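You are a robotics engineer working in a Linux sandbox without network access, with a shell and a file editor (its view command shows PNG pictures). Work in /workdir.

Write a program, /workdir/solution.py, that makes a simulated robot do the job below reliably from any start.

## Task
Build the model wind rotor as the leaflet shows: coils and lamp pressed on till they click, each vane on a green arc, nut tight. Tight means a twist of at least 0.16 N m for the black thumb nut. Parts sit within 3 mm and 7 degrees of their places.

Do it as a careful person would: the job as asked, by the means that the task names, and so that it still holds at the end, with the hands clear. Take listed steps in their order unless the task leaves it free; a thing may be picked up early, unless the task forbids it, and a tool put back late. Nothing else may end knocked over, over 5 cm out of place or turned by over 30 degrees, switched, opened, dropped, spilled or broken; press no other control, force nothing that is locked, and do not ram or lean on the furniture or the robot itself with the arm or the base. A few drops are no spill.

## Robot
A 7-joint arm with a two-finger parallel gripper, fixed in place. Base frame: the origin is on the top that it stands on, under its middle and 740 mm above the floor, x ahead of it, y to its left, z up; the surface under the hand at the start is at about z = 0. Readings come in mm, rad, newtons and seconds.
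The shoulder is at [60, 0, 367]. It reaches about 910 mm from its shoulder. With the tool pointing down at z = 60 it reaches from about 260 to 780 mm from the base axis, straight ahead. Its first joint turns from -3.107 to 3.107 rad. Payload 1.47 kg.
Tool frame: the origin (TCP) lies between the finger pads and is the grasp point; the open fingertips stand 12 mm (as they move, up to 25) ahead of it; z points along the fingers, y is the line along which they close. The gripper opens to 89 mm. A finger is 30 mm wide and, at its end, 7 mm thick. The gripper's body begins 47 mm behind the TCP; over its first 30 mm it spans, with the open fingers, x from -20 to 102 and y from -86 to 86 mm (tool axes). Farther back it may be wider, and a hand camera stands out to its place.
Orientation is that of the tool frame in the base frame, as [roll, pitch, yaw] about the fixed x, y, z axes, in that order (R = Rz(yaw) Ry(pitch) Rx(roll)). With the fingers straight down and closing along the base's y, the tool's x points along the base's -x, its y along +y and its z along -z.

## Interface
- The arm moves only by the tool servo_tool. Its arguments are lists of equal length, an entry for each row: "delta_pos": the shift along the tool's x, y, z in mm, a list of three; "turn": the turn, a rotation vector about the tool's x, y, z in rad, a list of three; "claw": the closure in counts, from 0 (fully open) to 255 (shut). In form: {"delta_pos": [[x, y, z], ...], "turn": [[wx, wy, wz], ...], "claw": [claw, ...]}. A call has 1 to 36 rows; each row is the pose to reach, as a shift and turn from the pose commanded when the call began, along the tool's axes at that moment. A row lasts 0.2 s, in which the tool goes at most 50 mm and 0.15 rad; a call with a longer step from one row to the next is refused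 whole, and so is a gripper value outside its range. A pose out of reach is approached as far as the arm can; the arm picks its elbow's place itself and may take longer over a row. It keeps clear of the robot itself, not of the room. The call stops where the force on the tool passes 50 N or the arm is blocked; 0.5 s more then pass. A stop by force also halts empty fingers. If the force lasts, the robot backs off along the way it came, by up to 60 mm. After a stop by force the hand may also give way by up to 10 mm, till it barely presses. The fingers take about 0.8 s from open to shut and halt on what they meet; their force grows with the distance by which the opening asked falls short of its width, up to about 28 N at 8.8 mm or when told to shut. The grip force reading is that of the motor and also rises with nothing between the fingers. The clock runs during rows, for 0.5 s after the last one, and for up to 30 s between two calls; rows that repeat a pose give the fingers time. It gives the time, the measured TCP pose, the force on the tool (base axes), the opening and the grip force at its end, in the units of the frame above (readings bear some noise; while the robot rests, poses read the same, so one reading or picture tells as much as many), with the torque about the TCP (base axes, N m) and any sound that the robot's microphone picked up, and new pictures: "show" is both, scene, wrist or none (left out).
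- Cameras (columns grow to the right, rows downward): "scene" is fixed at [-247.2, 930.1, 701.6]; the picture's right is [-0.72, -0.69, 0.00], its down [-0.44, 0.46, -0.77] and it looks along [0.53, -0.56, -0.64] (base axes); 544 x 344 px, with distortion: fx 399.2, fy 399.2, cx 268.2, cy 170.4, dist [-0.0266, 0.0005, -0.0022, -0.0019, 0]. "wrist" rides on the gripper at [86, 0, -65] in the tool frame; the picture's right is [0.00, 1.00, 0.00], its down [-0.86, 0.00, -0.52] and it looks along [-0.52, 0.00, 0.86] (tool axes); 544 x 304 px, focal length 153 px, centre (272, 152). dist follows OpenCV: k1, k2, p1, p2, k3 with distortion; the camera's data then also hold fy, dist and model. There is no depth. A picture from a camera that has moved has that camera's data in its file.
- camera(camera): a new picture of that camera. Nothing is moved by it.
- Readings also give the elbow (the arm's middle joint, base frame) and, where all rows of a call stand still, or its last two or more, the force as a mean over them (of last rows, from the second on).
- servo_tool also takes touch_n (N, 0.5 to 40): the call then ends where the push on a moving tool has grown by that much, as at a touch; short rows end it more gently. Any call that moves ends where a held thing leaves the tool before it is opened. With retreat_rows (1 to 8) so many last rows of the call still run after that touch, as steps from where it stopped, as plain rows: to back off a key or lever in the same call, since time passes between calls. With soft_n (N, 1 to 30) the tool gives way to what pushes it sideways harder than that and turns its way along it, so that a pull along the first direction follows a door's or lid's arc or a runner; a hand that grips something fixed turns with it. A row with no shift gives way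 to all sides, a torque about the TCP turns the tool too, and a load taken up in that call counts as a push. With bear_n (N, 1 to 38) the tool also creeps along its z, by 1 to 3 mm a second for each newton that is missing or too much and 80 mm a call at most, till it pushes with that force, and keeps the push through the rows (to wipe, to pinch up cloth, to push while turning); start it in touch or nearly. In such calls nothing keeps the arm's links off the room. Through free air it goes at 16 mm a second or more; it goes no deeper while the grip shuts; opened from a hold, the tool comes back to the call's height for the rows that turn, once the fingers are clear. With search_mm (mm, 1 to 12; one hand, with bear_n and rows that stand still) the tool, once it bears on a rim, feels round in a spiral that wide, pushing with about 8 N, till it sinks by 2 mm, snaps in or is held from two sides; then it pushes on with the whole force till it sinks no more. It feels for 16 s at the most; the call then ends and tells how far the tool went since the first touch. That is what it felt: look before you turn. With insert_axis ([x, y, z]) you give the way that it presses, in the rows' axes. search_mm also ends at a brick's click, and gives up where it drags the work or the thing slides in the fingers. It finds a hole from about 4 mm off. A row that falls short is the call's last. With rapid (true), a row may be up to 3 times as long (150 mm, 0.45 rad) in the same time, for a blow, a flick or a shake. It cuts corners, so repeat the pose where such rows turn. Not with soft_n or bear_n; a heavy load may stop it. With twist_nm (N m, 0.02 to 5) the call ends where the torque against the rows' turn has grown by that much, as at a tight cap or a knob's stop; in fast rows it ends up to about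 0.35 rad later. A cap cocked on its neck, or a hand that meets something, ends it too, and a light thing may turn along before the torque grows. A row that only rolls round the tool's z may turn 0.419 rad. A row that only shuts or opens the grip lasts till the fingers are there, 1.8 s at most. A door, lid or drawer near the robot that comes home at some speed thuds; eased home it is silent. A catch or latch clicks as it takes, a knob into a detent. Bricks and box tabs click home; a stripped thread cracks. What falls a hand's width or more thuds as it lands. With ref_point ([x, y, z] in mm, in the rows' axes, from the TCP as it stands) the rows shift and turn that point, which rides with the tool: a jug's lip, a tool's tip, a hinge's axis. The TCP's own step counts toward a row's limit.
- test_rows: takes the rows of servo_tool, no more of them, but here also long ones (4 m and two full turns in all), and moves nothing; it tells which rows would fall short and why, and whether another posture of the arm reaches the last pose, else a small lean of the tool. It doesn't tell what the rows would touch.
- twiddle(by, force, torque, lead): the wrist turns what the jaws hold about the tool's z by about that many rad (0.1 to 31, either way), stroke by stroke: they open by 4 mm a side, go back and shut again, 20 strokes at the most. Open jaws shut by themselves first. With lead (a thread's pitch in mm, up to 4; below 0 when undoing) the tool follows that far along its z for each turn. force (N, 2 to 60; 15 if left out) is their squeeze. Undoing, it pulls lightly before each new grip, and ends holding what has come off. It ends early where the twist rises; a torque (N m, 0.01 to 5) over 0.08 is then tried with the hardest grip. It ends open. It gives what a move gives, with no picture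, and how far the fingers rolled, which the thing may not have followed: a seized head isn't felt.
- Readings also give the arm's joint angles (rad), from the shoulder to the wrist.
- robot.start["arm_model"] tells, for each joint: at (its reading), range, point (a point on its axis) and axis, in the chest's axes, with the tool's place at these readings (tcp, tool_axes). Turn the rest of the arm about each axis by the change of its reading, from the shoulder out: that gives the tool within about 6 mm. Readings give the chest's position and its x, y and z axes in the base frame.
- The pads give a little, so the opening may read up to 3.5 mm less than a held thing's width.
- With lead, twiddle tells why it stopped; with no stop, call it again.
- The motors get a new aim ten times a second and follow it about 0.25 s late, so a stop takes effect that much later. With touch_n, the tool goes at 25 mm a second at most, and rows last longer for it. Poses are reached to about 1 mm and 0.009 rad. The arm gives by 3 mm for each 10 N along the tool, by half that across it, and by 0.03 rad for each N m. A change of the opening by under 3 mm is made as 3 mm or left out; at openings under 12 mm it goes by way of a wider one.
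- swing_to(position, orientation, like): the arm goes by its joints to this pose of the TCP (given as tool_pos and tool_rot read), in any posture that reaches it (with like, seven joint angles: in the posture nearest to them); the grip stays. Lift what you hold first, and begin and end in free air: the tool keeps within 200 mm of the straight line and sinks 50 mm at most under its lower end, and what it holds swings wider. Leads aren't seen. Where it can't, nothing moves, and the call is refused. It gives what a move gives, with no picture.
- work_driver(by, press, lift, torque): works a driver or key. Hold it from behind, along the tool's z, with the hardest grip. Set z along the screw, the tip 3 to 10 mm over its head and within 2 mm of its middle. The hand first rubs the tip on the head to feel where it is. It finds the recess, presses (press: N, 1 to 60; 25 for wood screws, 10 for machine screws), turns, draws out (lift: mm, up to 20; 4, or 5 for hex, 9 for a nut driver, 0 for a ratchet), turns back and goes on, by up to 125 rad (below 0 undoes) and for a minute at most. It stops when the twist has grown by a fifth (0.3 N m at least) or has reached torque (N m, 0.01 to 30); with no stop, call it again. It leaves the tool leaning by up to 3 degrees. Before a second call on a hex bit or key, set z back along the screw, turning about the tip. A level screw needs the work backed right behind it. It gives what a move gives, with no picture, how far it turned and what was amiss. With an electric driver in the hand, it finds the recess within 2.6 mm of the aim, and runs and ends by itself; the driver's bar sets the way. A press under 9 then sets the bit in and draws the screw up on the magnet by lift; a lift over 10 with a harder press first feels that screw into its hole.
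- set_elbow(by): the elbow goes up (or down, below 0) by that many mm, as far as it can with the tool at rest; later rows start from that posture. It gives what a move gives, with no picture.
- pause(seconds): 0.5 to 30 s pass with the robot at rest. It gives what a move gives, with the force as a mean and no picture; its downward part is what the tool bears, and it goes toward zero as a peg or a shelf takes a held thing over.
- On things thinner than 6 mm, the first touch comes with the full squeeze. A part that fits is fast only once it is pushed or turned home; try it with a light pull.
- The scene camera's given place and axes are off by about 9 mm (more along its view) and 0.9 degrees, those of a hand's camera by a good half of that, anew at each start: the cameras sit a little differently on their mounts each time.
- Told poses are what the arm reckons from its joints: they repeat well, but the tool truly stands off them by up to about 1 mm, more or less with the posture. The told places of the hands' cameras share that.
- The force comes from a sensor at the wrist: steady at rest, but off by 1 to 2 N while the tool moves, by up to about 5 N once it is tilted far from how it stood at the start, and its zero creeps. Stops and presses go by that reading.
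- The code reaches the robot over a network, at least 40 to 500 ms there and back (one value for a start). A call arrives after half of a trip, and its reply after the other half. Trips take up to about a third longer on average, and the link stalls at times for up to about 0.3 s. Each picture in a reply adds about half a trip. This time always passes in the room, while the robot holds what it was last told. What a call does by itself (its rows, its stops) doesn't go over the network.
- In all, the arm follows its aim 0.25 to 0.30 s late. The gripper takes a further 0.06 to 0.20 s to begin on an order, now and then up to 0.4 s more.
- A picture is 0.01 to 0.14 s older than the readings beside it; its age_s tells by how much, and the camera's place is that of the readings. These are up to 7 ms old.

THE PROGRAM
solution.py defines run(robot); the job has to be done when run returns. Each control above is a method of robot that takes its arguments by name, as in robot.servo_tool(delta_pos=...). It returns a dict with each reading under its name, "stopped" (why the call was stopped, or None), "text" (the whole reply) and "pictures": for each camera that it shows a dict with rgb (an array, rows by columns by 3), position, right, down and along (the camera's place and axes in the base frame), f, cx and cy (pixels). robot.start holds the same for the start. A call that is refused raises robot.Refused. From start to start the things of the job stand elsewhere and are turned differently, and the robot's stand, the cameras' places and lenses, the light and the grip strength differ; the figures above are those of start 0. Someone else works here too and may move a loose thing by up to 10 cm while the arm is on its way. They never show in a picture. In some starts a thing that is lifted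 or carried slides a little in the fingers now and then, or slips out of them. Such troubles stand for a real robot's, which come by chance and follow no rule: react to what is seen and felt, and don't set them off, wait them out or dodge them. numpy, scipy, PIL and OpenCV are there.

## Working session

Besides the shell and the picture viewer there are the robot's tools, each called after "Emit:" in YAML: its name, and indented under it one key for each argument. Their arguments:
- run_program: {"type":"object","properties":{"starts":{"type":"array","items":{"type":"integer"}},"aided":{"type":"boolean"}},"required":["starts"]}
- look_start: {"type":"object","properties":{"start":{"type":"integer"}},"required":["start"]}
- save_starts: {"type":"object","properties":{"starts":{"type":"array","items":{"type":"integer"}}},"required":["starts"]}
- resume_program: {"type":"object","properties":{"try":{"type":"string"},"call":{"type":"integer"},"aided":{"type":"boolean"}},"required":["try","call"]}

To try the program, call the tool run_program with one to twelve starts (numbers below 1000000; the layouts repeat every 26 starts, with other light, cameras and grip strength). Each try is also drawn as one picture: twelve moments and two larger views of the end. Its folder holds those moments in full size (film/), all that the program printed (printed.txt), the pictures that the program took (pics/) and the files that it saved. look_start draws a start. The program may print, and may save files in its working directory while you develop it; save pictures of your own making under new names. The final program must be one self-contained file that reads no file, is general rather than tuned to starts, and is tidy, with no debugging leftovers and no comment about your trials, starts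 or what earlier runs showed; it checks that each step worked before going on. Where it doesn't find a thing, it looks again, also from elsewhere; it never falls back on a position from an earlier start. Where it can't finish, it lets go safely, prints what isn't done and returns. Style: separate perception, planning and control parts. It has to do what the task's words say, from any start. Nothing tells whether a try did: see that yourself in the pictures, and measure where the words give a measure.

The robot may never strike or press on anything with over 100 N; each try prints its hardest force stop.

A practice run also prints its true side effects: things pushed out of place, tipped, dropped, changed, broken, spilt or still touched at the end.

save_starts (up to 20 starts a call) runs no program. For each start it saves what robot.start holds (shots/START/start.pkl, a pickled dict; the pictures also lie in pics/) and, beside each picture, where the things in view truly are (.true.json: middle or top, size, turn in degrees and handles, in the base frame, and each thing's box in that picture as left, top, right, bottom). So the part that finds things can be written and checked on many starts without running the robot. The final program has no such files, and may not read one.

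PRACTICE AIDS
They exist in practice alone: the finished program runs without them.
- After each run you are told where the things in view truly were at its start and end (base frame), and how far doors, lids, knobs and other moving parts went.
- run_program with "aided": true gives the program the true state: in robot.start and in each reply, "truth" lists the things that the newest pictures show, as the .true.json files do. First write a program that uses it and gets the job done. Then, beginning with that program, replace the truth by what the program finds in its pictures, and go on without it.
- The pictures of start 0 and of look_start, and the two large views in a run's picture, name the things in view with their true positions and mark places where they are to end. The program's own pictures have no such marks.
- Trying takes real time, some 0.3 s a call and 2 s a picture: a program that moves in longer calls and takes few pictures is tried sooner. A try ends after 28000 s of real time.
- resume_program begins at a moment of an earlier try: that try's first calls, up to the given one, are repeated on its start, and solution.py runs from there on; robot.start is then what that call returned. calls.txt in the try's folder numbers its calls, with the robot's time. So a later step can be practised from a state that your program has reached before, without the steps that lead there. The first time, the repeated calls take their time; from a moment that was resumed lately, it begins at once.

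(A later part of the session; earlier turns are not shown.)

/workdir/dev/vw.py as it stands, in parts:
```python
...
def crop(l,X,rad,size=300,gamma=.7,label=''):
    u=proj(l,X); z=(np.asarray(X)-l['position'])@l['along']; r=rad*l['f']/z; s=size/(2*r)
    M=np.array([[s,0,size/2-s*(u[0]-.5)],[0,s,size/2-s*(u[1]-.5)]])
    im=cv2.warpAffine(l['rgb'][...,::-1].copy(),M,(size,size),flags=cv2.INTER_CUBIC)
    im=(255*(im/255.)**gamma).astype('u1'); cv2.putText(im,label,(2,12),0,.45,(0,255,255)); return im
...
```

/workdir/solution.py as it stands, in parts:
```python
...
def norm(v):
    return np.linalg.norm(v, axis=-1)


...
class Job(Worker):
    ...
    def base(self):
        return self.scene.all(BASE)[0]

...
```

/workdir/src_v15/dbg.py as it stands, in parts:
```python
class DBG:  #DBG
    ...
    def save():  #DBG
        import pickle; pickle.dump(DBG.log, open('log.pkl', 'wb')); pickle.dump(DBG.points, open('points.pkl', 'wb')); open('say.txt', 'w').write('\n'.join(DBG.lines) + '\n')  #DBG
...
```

View /tmp/s1.png

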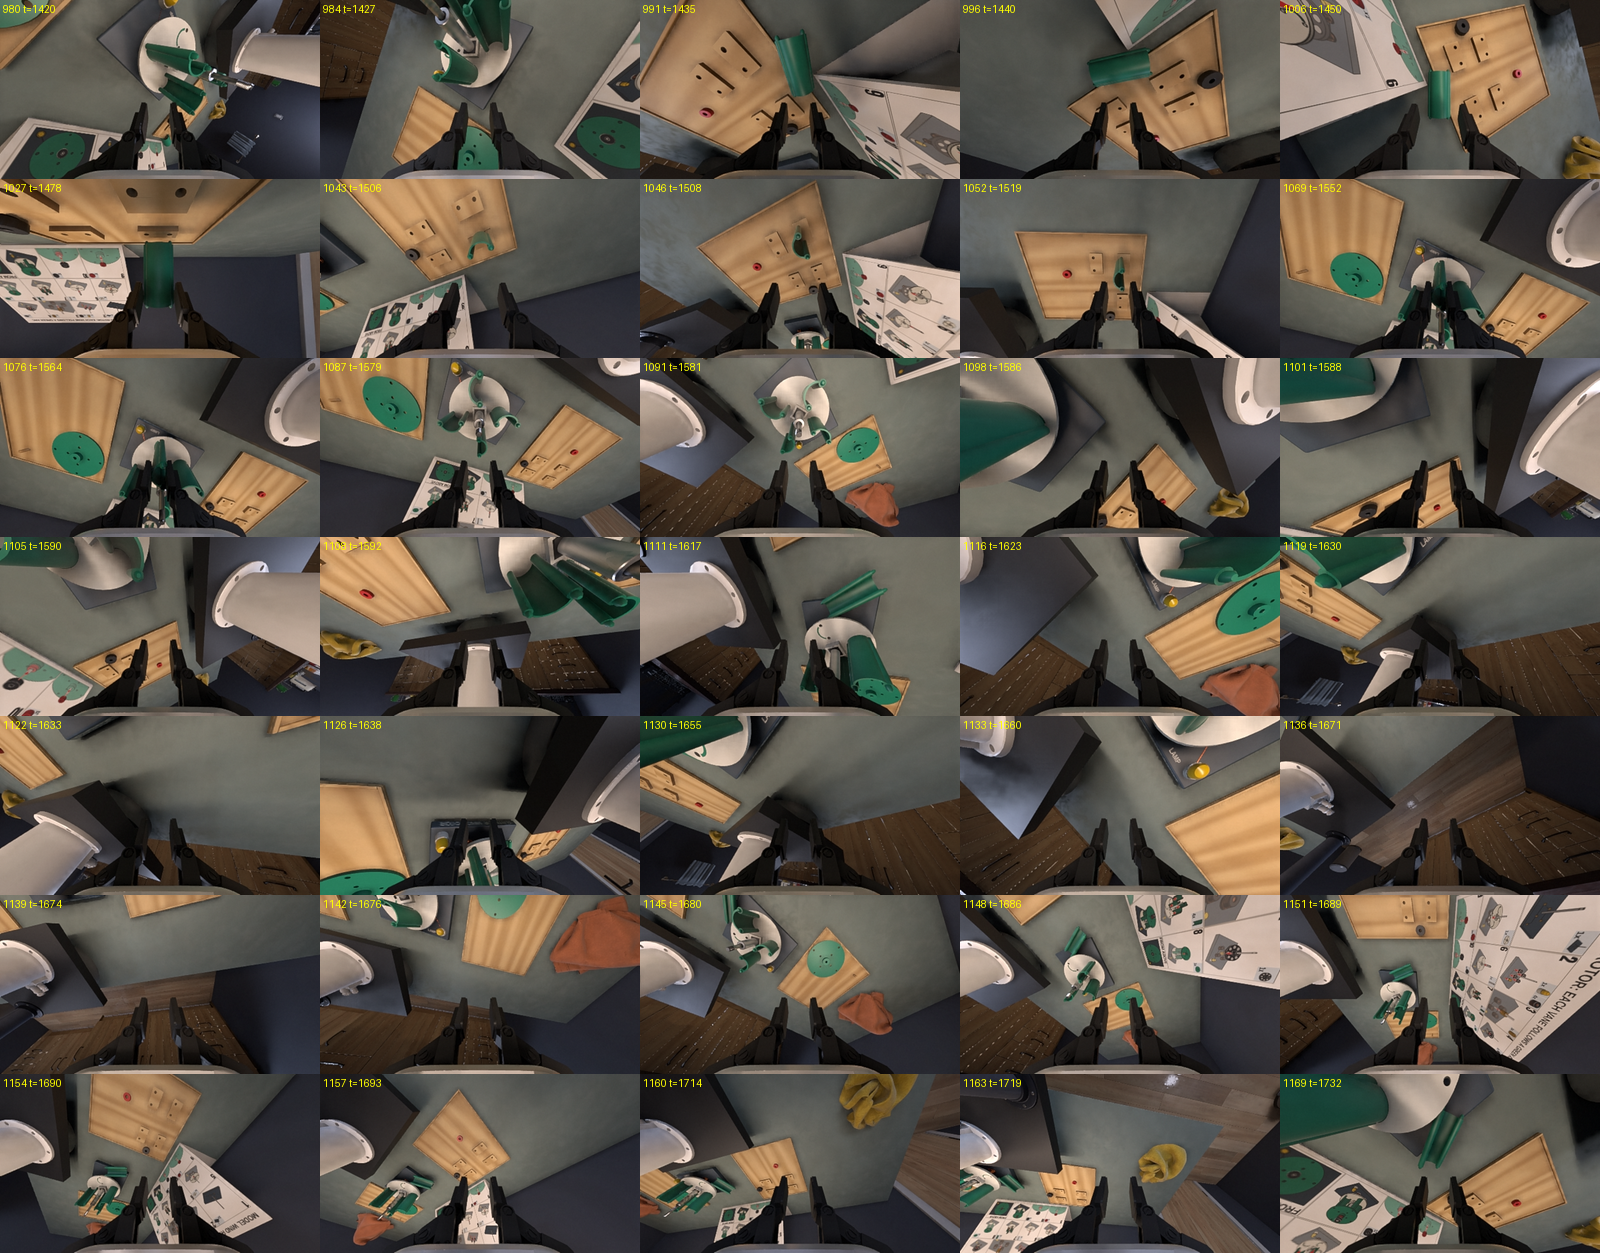

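View /tmp/s2.png

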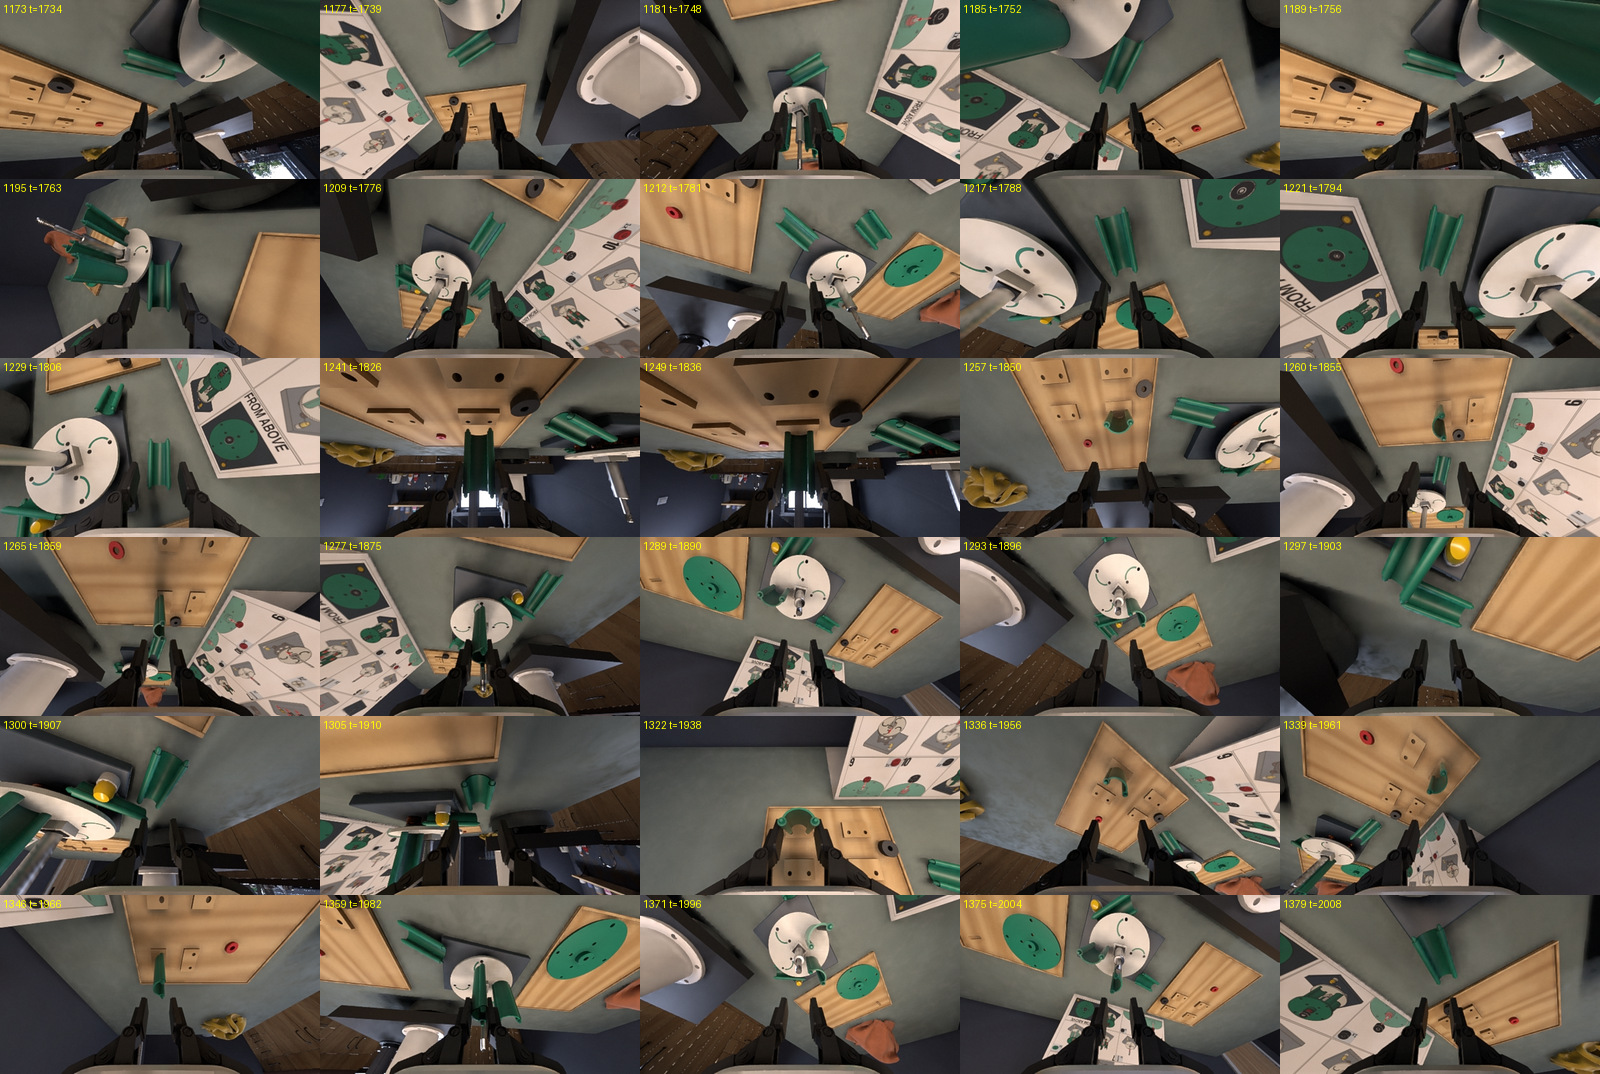

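```bash
cd /workdir && sed -n '1186,1212p' runs/046_start207/calls.txt | tr '\n' ';'; echo; for k in 1069 1076 1087 1195 1209; do echo $k; cat runs/046_start207/pics/${k}_wrist.json | tr -d ' \n' | head -c 420; echo; done; python3 - <<'E'
from PIL import Image
W=Image.new('RGB',(1632,912))
for i,k in enumerate((1069,1076,1087,1091,1189,1195,1209,1212,1217)):
    W.paste(Image.open(f'/workdir/runs/046_start207/pics/{k}_wrist.png').convert('RGB'),((i%3)*544,(i//3)*304))
W.save('/tmp/a.png')
E
```

```text
1186 1752.1 s test_rows;1187 1753.1 s servo_tool;1188 1755.0 s servo_tool;1189 1756.2 s servo_tool;1190 1757.2 s servo_tool;1191 1758.0 s servo_tool;1192 1760.6 s servo_tool;1193 1760.7 s camera;1194 1761.6 s servo_tool;1195 1762.6 s servo_tool;1196 1765.6 s servo_tool;1197 1766.9 s servo_tool;1198 1768.2 s swing_to;1199 1769.6 s swing_to;1200 1769.6 s test_rows;1201 1769.7 s camera;1202 1772.5 s swing_to;1203 1772.6 s test_rows;1204 1772.6 s camera;1205 1775.0 s servo_tool;1206 1775.0 s test_rows;1207 1776.2 s servo_tool;1208 1776.3 s test_rows;1209 1776.3 s camera;1210 1777.2 s servo_tool;1211 1779.4 s servo_tool;1212 1780.6 s servo_tool;
1069
{"position":[162.8,-203.2,247.0],"right":[-0.3822,0.924,0.0014],"down":[0.8725,0.3605,0.3299],"along":[0.3043,0.1273,-0.944],"f":153.4,"cx":272.0,"cy":152.0,"age_s":0.055}
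1076
{"position":[162.0,-204.2,250.4],"right":[-0.3823,0.9241,0.0009],"down":[0.8722,0.3604,0.3308],"along":[0.3054,0.1273,-0.9436],"f":153.4,"cx":272.0,"cy":152.0,"age_s":0.055}
1087
{"position":[227.5,-173.0,284.9],"right":[-0.3885,0.9215,0.0022],"down":[0.7884,0.3311,0.5184],"along":[0.477,0.2032,-0.8551],"f":153.4,"cx":272.0,"cy":152.0,"age_s":0.055}
1195
{"position":[274.0,28.0,187.5],"right":[-0.3573,0.793,-0.4935],"down":[0.9327,0.2756,-0.2323],"along":[-0.0482,-0.5433,-0.8382],"f":153.4,"cx":272.0,"cy":152.0,"age_s":0.045}
1209
{"position":[299.7,6.5,235.2],"right":[0.9285,0.3713,-0.0001],"down":[0.3186,-0.7968,0.5134],"along":[0.1906,-0.4767,-0.8582],"f":153.4,"cx":272.0,"cy":152.0,"age_s":0.046}
```

View /tmp/a.png

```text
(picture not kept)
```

```bash
cd /workdir && sed -n '1055,1272p' solution.py
```

```text
                ((COLLAR,), False), ((TUBE,), False)]


# ======================================================================================
# Planning: the arm's postures, free room and routes
# ======================================================================================

SHOULDER = np.array([60.0, 0.0, 367.0])
UPPER_ARM, FOREARM, WRIST = np.array([[52.5, 0, 293], [-77.5, 0, 342.5], [-76, 0, 247]])
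LOWEST_JOINTS = np.array([-2.9, -1.5, -1, 0.62, -1.5, -1.55, -2.97])
HIGHEST_JOINTS = np.array([2.9, 1.9, 1, 3.23, 1.5, 2.95, 2.97])
FOLDED = 3.155  # the elbow's end stop; the arm gets a little closer still by tilting its elbow aside
ARM_RADIUS, CEILING, ROUTE_MARGIN = 50.0, 310.0, 20.0
FOREARM_BALLS = np.concatenate([[(0, 30, 0), (0, -30, 0)], np.linspace((-77.5, 0, 70), FOREARM, 8)])
HOUSING_BALLS = np.array([(0, -48, 0), (0, -45, -40), (0, -25, -90)])
WRIST_BALLS = np.array([(-76, 0, -25), (-76, 0, 10), (-38, 0, 0)])
SLABS = {VANE_BOARD: BOARD_TOP, DISC_BOARD: BOARD_TOP, BASE: BASE_TOP, DISC: 8.6, WHITE_PLATE: PLATE, GREEN_PLATE: PLATE}
SIDESTEPS = [np.zeros(3)] + [heading(k * math.pi / 4) * length for length in (35, 70) for k in range(8)]


def arm_chain(joints):
    """The middles of balls that fill the arm from its elbow on, and the tool's pose, at these joint angles."""
    turns = [rotation(axis * angle) for axis, angle in zip((EZ, EY, EZ, EY, EZ, EY, EZ), joints)]
    upper = turns[0] @ turns[1] @ turns[2]
    fore = upper @ turns[3]
    last = fore @ turns[4] @ turns[5]
    elbow = SHOULDER + upper @ UPPER_ARM
    wrist = elbow + fore @ FOREARM
    balls = [elbow + FOREARM_BALLS @ fore.T, wrist + HOUSING_BALLS @ (fore @ turns[4]).T, wrist + WRIST_BALLS @ last.T]
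    return np.concatenate(balls), make_pose(wrist + last @ WRIST, last @ turns[6] * [-1, -1, 1])


def posture(pose):
    """The joint angles, elbow up and wrist unflipped, that give the tool this pose; else None."""
    x, y, z, tcp = pose[:3].T
    roll = np.linspace(-math.pi, math.pi, 121)
    offset = np.outer(np.cos(roll), x) - np.outer(np.sin(roll), y)
    wrist = tcp - WRIST[2] * z + WRIST[0] * offset - SHOULDER
    upper, fore, span = norm(UPPER_ARM), norm(FOREARM), norm(wrist)
    swing, slope = np.arctan2(wrist[:, 1], wrist[:, 0]), np.arccos(wrist[:, 2] / span)
    at_shoulder = np.arccos(((upper ** 2 + span ** 2 - fore ** 2) / (2 * upper * span)).clip(-1, 1))
    at_wrist = np.arccos(((fore ** 2 + span ** 2 - upper ** 2) / (2 * fore * span)).clip(-1, 1))
    lift = slope - at_shoulder - math.atan2(UPPER_ARM[0], UPPER_ARM[2])
    pitch = slope + at_wrist - math.atan2(FOREARM[0], FOREARM[2])
    along = heading(swing) * np.sin(pitch)[:, None] + np.outer(np.cos(pitch), EZ)
    side, hinge = heading(swing + math.pi / 2), np.cross(offset, z)
    twist = np.arctan2((hinge * np.cross(along, side)).sum(1), (hinge * side).sum(1))
    bend = np.arctan2((offset * along).sum(1), along @ z)
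    joints = np.column_stack([swing, lift, 0 * roll, pitch - lift, twist, bend, roll])
    misfit = (along * hinge).sum(1)
    roots = np.flatnonzero(misfit[:-1] * misfit[1:] <= 0)
    if not len(roots):
        return None
    k = roots[np.abs(twist[roots]).argmin()]
    found = joints[k] + (joints[k + 1] - joints[k]) * misfit[k] / (misfit[k] - misfit[k + 1] + 1e-15)
    return found if np.all((found > LOWEST_JOINTS) & (found < HIGHEST_JOINTS)) and norm(wrist[k, :2]) > 80 else None


def tool_down(position, side, lean=0.0):
    """The tool pointing down with its camera toward the heading side, and leaning that way."""
    return flat_pose(position, side) @ spin(EY * lean) @ spin(EX * math.pi)


def high_posture(joints, radius):
    """A posture with the tool high up and pointing down, and the first and the last joint as in these."""
    raised = posture(tool_down(at_height(SHOULDER + EX * radius, CEILING), 0))
    return np.concatenate([joints[:1], raised[1:6], joints[6:]])


def strain(joints):
    """How awkward a posture is: 0 at ease, about 1 near a limit."""
    elbow = max(0, 1.1 - joints[3]) + 4 * max(0, joints[3] - 2.95) + 3 * (joints[3] > FOLDED)
    return elbow + (joints[4] / 1.3) ** 4 + 3 * max(0, 0.35 - abs(joints[5])) + (joints[6] / 2.9) ** 8


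class Scene:
    """What is known to stand on the table, and the tool's poses at which something went wrong."""

    def __init__(self):
        self.table, self.stand = Thing(TABLE, np.eye(4)), Thing(STAND, np.eye(4))
        self.things, self.mishaps = [self.table, self.stand], []

    def all(self, *shapes):
        return [thing for thing in self.things if thing.shape in shapes]

    def loose(self, *shapes):
        return [thing for thing in self.all(*shapes) if not thing.carrier]

    def built(self, *shapes):
        return [thing for thing in self.all(*shapes) if thing.carrier]

    def without(self, *things):
        rest = Scene()
        rest.things, rest.mishaps = [thing for thing in self.things if thing not in things], self.mishaps
        return rest

    def bare(self):
        """The scene with no parts in it, and no mishaps."""
        rest = Scene()
        rest.things = self.all(TABLE, STAND, BACKDROP, *FURNITURE)
        return rest

    def screens(self, thing):
        """The things that may hide this one."""
        return [other for other in self.things if other is not thing and other.shape not in (TABLE, BACKDROP, VANE_BOARD, DISC_BOARD)
                and apart(other.middle, thing.middle) < other.shape.size + thing.shape.size + 80]

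    def shift(self, thing, motion):
        """Moves a thing and all that is built on it."""
        thing.pose = motion @ thing.pose
        for rider in self.things:
            if rider.carrier is thing:
                self.shift(rider, motion)

    def drag(self, board, motion):
        """Moves a board or the base, and all that lies on it or is built on it."""
        for thing in self.loose(*GRIPS):
            if thing.gap(board, 3) < 3:
                thing.pose, thing.views = motion @ thing.pose if self.floor(thing.middle) else thing.pose, []
        self.shift(board, motion)

    def floor(self, points):
        """The height of the topmost flat face under each point."""
        heights = np.zeros(np.shape(points)[:-1])
        for slab in self.all(*SLABS):
            inside = slab.shape.solids[0].distance(carry(inverse(slab.pose), points) * [1, 1, 0] + EZ) < 0
            heights = np.maximum(heights, inside * (slab.pose[2, 3] + SLABS[slab.shape]))
        return heights

    def is_taken(self, thing):
        """Whether something known fills the place where this part is thought to be."""
        return (thing.points[:, 2].min() < -7 or any(thing.gap(other, 1) < -3 for other in self.all(BACKDROP))
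                or any(thing.gap(other, 1) < -3 - 3 * (other.shape in SLABS) or norm(thing.middle - other.middle) < 8
                       for other in self.screens(thing) if other.shape is not BASE))

    def rest(self, thing):
        """Raises a thing that was seen to reach into what it lies on."""
        if not thing.level and not (thing.shape is VANE and thing.upright):
            depth = -min(thing.gap(floor, 0.1) for floor in self.all(TABLE, VANE_BOARD, DISC_BOARD))
            thing.pose = shifted(thing.pose, EZ * depth)

    def covers(self, thing):
        """Whether another loose thing lies on this one."""
        lifted = [Thing(thing.shape, shifted(thing.pose, EZ * height)) for height in (6, 12, 18)]
        return any(other.middle[2] > thing.middle[2] and min(body.gap(other, 1) for body in lifted) < -0.8
                   for other in self.screens(thing) if not other.upright)

    def room(self, body, limit, ignore=()):
        for thing in self.things:
            if limit > 0 and thing not in ignore:
                limit = body.gap(thing, limit)
        return limit

    def clearance(self, pose, opening, load=None, limit=30.0, ignore=(), joints=None):
        """The free room round the hand, the arm and a load, which is a thing posed in the tool's frame."""
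        joints = posture(pose) if joints is None else joints
        if joints is None:
            return -math.inf
        limit = self.room(Thing(hand_shape(round(opening)), pose), limit, ignore)
        if load:
            limit = self.room(Thing(load.shape, pose @ load.pose), limit, ignore)
        balls = arm_chain(joints)[0]
        for thing in self.things:
            if thing.pose[2, 3] + thing.shape.height > 100:
                room = thing.shape.distance(carry(inverse(thing.pose), balls), 90) - ARM_RADIUS
                limit = min(limit, 4 * room + 10 if thing.shape is BACKDROP else room)  # the backdrop has its own margin
        return limit

    def is_free(self, poses, opening, load, margin, ignore=()):
        return all(self.clearance(pose, opening, load, margin, ignore) >= margin for pose in poses)

    def exits(self, pose, opening, load=None):
        """Ways into free room as (corner, end): straight up or, failing that, first aside."""
        margin = np.clip(self.clearance(pose, opening, load) - 1, 0.1, 5)
        for aside in SIDESTEPS:
            ends = [shifted(pose, aside)]
            if not self.is_free(steps(pose, ends[0], 18, 1), opening, load, margin):
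                continue
            while ends[-1][2, 3] < CEILING - 5:
                above = shifted(ends[-1], EZ * min(45, CEILING - ends[-1][2, 3]))
                if not self.is_free(steps(ends[-1], above, 23, 1), opening, load, margin):
                    break
                ends.append(above)
            found = [(ends[0], end) for end in ends if self.is_free([end], opening, load, ROUTE_MARGIN)]
            if found:
                return found
        return []

    def route(self, start, goal, opening, load=None):
        """The lowest free way as (way out, legs by the joints, way in), or None."""
        def leg(first, last):
            joints = np.linspace(first, last, 2 + int(norm((last - first) * [1.5, 1.5, 1, 1, 1, 1, 0.6]) / 0.11))
            return [arm_chain(angles)[1] for angles in joints[1:]]

        pairs = sorted(itertools.product(self.exits(start, opening, load), self.exits(goal, opening, load)),
                       key=lambda pair: sum(end[2, 3] ** 2 for _, end in pair))
        for stops, radius in [((), 0)] + list(itertools.product(([0.5], [0, 1]), (380, 300, 460))):
            for way_out, way_in in pairs:
                first, last = posture(way_out[1]), posture(way_in[1])
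                postures = [first] + [high_posture(first + (last - first) * share, radius) for share in stops] + [last]
                legs = [leg(*ends) for ends in zip(postures, postures[1:])]
                legs[-1][-1] = way_in[1]
                if self.is_free(sum(legs, []), opening, load, ROUTE_MARGIN):
                    return way_out, legs, way_in
        return None

    def way_back(self, joints, opening, load=None):
        """Free postures that lead from an unusual posture to a usual one high up; none if there is no such way."""
        outward = azimuth(place_of(arm_chain(joints)[1]) - SHOULDER) * np.eye(7)[0]
        ways = [np.linspace(joints, high_posture(outward, radius), 17)[1:] for radius in (380, 460, 300)]
        return next((way for way in ways if all(self.clearance(arm_chain(angles)[1], opening, load, joints=angles) > 10 for angles in way)), [])

    def is_open(self, pose, opening, load=None):
        """Whether a way leads from the pose to high above the table."""
        return self.route(pose, arm_chain(high_posture(posture(pose), 300))[1], opening, load) is not None


# ======================================================================================
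```

```bash
cd /workdir && python3 - <<'E'
import numpy as np, glob
from PIL import Image
# true end states from the replies: base(x,y,turn), white, green, vanes, lamp
D={192:((273,132,-86),(274,132,-56),(273,132,-57),[(309,161,33),(244,167,124),(238,102,34)],(223,49)),
193:((312,-178,-154),(312,-178,-34),(312,-179,-124),[(271,-156,-33),(290,-219,-123),(353,-200,146)],(216,-164)),
194:((346,132,-84),(345,132,-71),(346,132,-71),[(387,152,-161),(325,174,-70),(303,113,19),(365,91,-70)],(299,47)),
195:((305,76,171),(305,76,-91),(305,76,-90),[(259,71,1),(310,31,91),(301,122,-90),(351,80,179)],(235,142)),
196:((359,80,-73),(358,80,-94),(358,80,-4),[(357,126,86),(313,78,176),(405,82,176)],(330,-12)),
197:((298,205,16),(297,205,-59),(298,205,-60),[(260,177,31),(335,232,31),(270,241,121),(325,168,121)],(390,174)),
198:((257,56,156),(257,56,20),(257,56,-71),[(299,76,-160),(215,36,19),(237,98,-71)],(206,139)),
199:((374,81,-89),(374,82,16),(374,81,-74),[(416,99,16),(331,65,16),(391,39,-74),(356,125,-75)],(321,0)),
200:((338,111,27),(339,112,28),(339,111,-62),[(301,86,28),(378,138,27),(313,150,119),(365,74,117)],(435,99)),
202:((313,98,87),(312,98,114),(312,98,-67),[(289,139,113),(352,121,-156),(272,76,-156)],(372,175)),
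203:((329,56,85),(330,56,-83),(329,56,-83),[(285,46,8),(374,67,-172),(319,101,98)],(391,131)),
204:((331,110,-1),(330,111,-75),(330,110,-75),[(347,68,104),(286,94,-165),(313,154,-75),(373,127,-165)],(410,53)),
205:((340,90,-90),(340,90,11),(340,90,11),[(326,134,101),(296,76,-168),(384,104,-168)],(285,10)),
206:((337,-115,-49),(337,-114,-37),(338,-115,-37),[(361,-75,-128),(377,-139,-38),(298,-91,-37)],(347,-212)),
234:((327,267,-4),(326,267,-49),(326,267,-49),[(358,301,41),(292,298,-48),(360,235,-49)],(403,206))}
R=lambda a:np.array([[np.cos(a),-np.sin(a)],[np.sin(a),np.cos(a)]])
w=lambda a:(a+45)%90-45
for s,(b,wh,g,vs,l) in D.items():
    dv=[min(np.linalg.norm(np.array(v[:2])-wh[:2]-R(np.radians(wh[2]+90*k))@[46,5]) for k in range(4)) for v in vs]
    print(s,'vane mm %.1f deg %d'%(max(dv),max(abs(w(v[2]-wh[2])) for v in vs)),'green mm %.1f deg %d'%(np.hypot(g[0]-b[0],g[1]-b[1]),abs(w(g[2]-wh[2]))),'lamp mm %.1f'%np.linalg.norm(np.array(l)-b[:2]-R(np.radians(b[2]))@[80.6,-56.2]))
W=Image.new('RGB',(1600,800))
for i,s in enumerate((200,202,203,204,205,206,234)):
    im=Image.open(sorted(glob.glob(f'runs/046_start{s}/film/11_*'))[0]).convert('RGB'); a,h=im.size
    W.paste(im.crop((int(a*.25),0,int(a*.25)+int(h*.8),int(h*.8))).resize((400,400),Image.LANCZOS),((i%4)*400,(i//4)*400))
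W.save('/tmp/ends046.png')
E
grep -c "slipped out" runs/04[56]_*/printed.txt | tr '\n' ' '; echo; cat runs/04[56]_*/printed.txt | sort | uniq -c | sort -rn; md5sum solution.py runs/045_start192/solution.py runs/046_start234/solution.py; grep -n -E "open\(|pickle|np\.load|imread|imwrite" solution.py | grep -v -E "is_open|def open|\.open\("
```

```text
192 vane mm 0.9 deg 1 green mm 0.0 deg 1 lamp mm 1.4
193 vane mm 0.4 deg 1 green mm 1.0 deg 0 lamp mm 1.6
194 vane mm 0.9 deg 1 green mm 0.0 deg 0 lamp mm 1.1
195 vane mm 1.3 deg 2 green mm 0.0 deg 1 lamp mm 2.3
196 vane mm 1.3 deg 0 green mm 1.0 deg 0 lamp mm 1.9
197 vane mm 1.5 deg 0 green mm 0.0 deg 1 lamp mm 1.3
198 vane mm 0.6 deg 1 green mm 0.0 deg 1 lamp mm 1.1
199 vane mm 1.0 deg 1 green mm 0.0 deg 0 lamp mm 1.9
200 vane mm 0.7 deg 1 green mm 1.0 deg 0 lamp mm 1.5
202 vane mm 1.3 deg 1 green mm 1.0 deg 1 lamp mm 1.4
203 vane mm 1.1 deg 1 green mm 0.0 deg 0 lamp mm 1.1
204 vane mm 0.9 deg 1 green mm 1.0 deg 0 lamp mm 0.9
205 vane mm 0.4 deg 1 green mm 0.0 deg 0 lamp mm 1.3
206 vane mm 1.3 deg 1 green mm 1.0 deg 0 lamp mm 0.8
234 vane mm 0.6 deg 1 green mm 1.0 deg 0 lamp mm 0.8
runs/045_start192/printed.txt:0 runs/045_start193/printed.txt:2 runs/045_start194/printed.txt:0 runs/045_start195/printed.txt:0 runs/045_start196/printed.txt:2 runs/045_start197/printed.txt:0 runs/045_start198/printed.txt:0 runs/045_start199/printed.txt:1 runs/046_start200/printed.txt:0 runs/046_start202/printed.txt:2 runs/046_start203/printed.txt:0 runs/046_start204/printed.txt:0 runs/046_start205/printed.txt:2 runs/046_start206/printed.txt:0 runs/046_start207/printed.txt:2 runs/046_start234/printed.txt:0 
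     15 The rotor is built.
     12 Setback: a part was not where it had been
     11 Setback: a part slipped out of the fingers
      7 Setback: the fingers missed the vane
      5 Setback: there is no place to look from
      5 Setback: the vane is no longer where it was
      3 Setback: the vane wasn't found
      2 Setback: the coil is no longer where it was
      1 Setback: there is no way to the vane's place
      1 Setback: the vane's pins didn't find the holder
      1 Setback: the vane doesn't stand in its holder
      1 Setback: the lamp didn't click
      1 Setback: the fingers missed the lamp
      1 Setback: the fingers met something on their way to the vane
      1 Not built in: vane, green plate, collar, thumb nut.
      1 Giving up: there is no place to look from
6e872b47b301e1db0975c10d945b866c  solution.py
6e872b47b301e1db0975c10d945b866c  runs/045_start192/solution.py
6e872b47b301e1db0975c10d945b866c  runs/046_start234/solution.py
```

View /tmp/ends046.png

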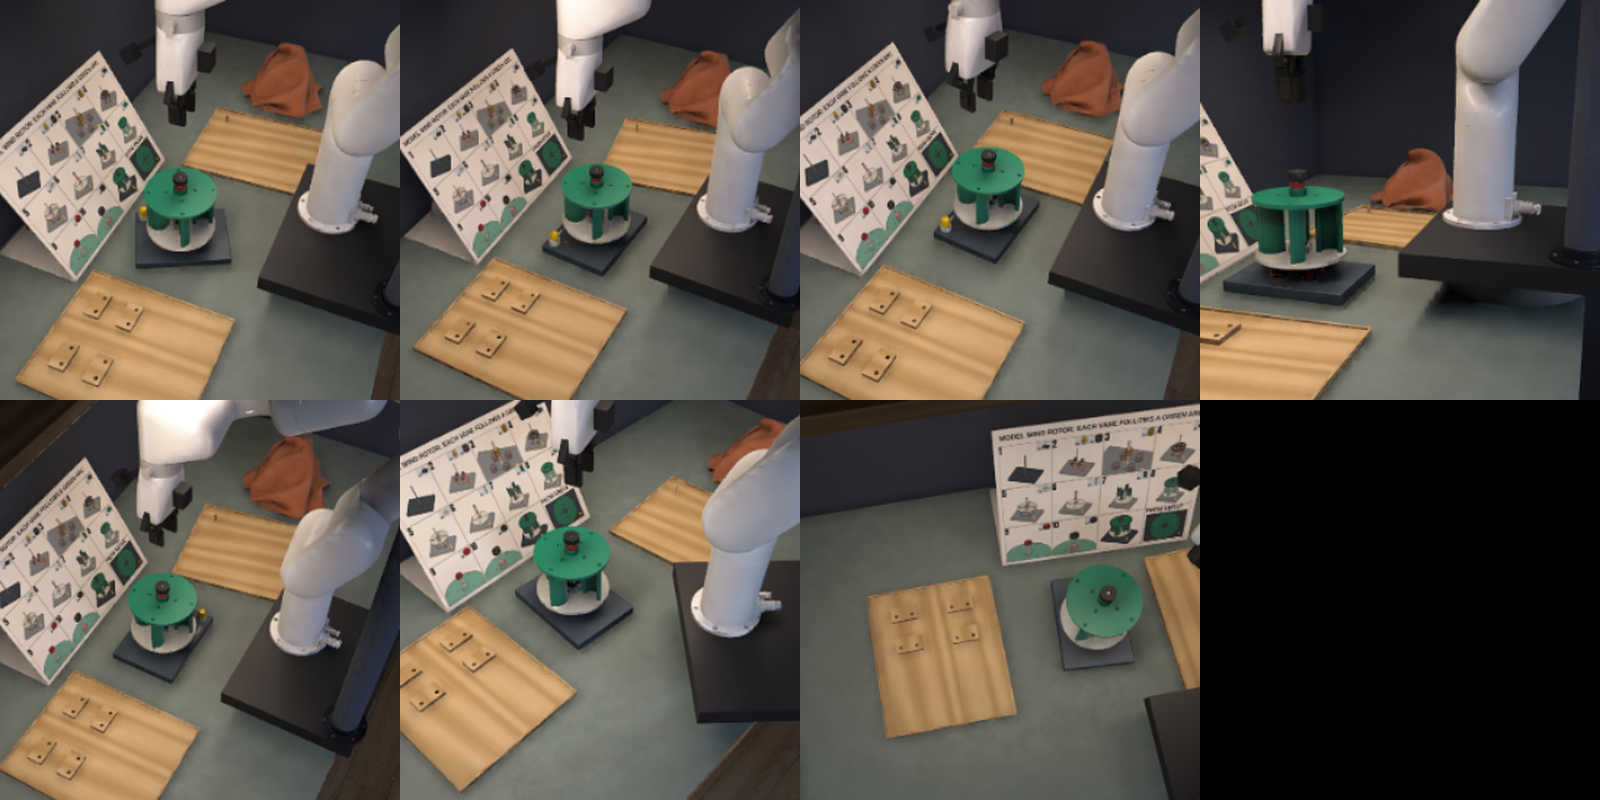

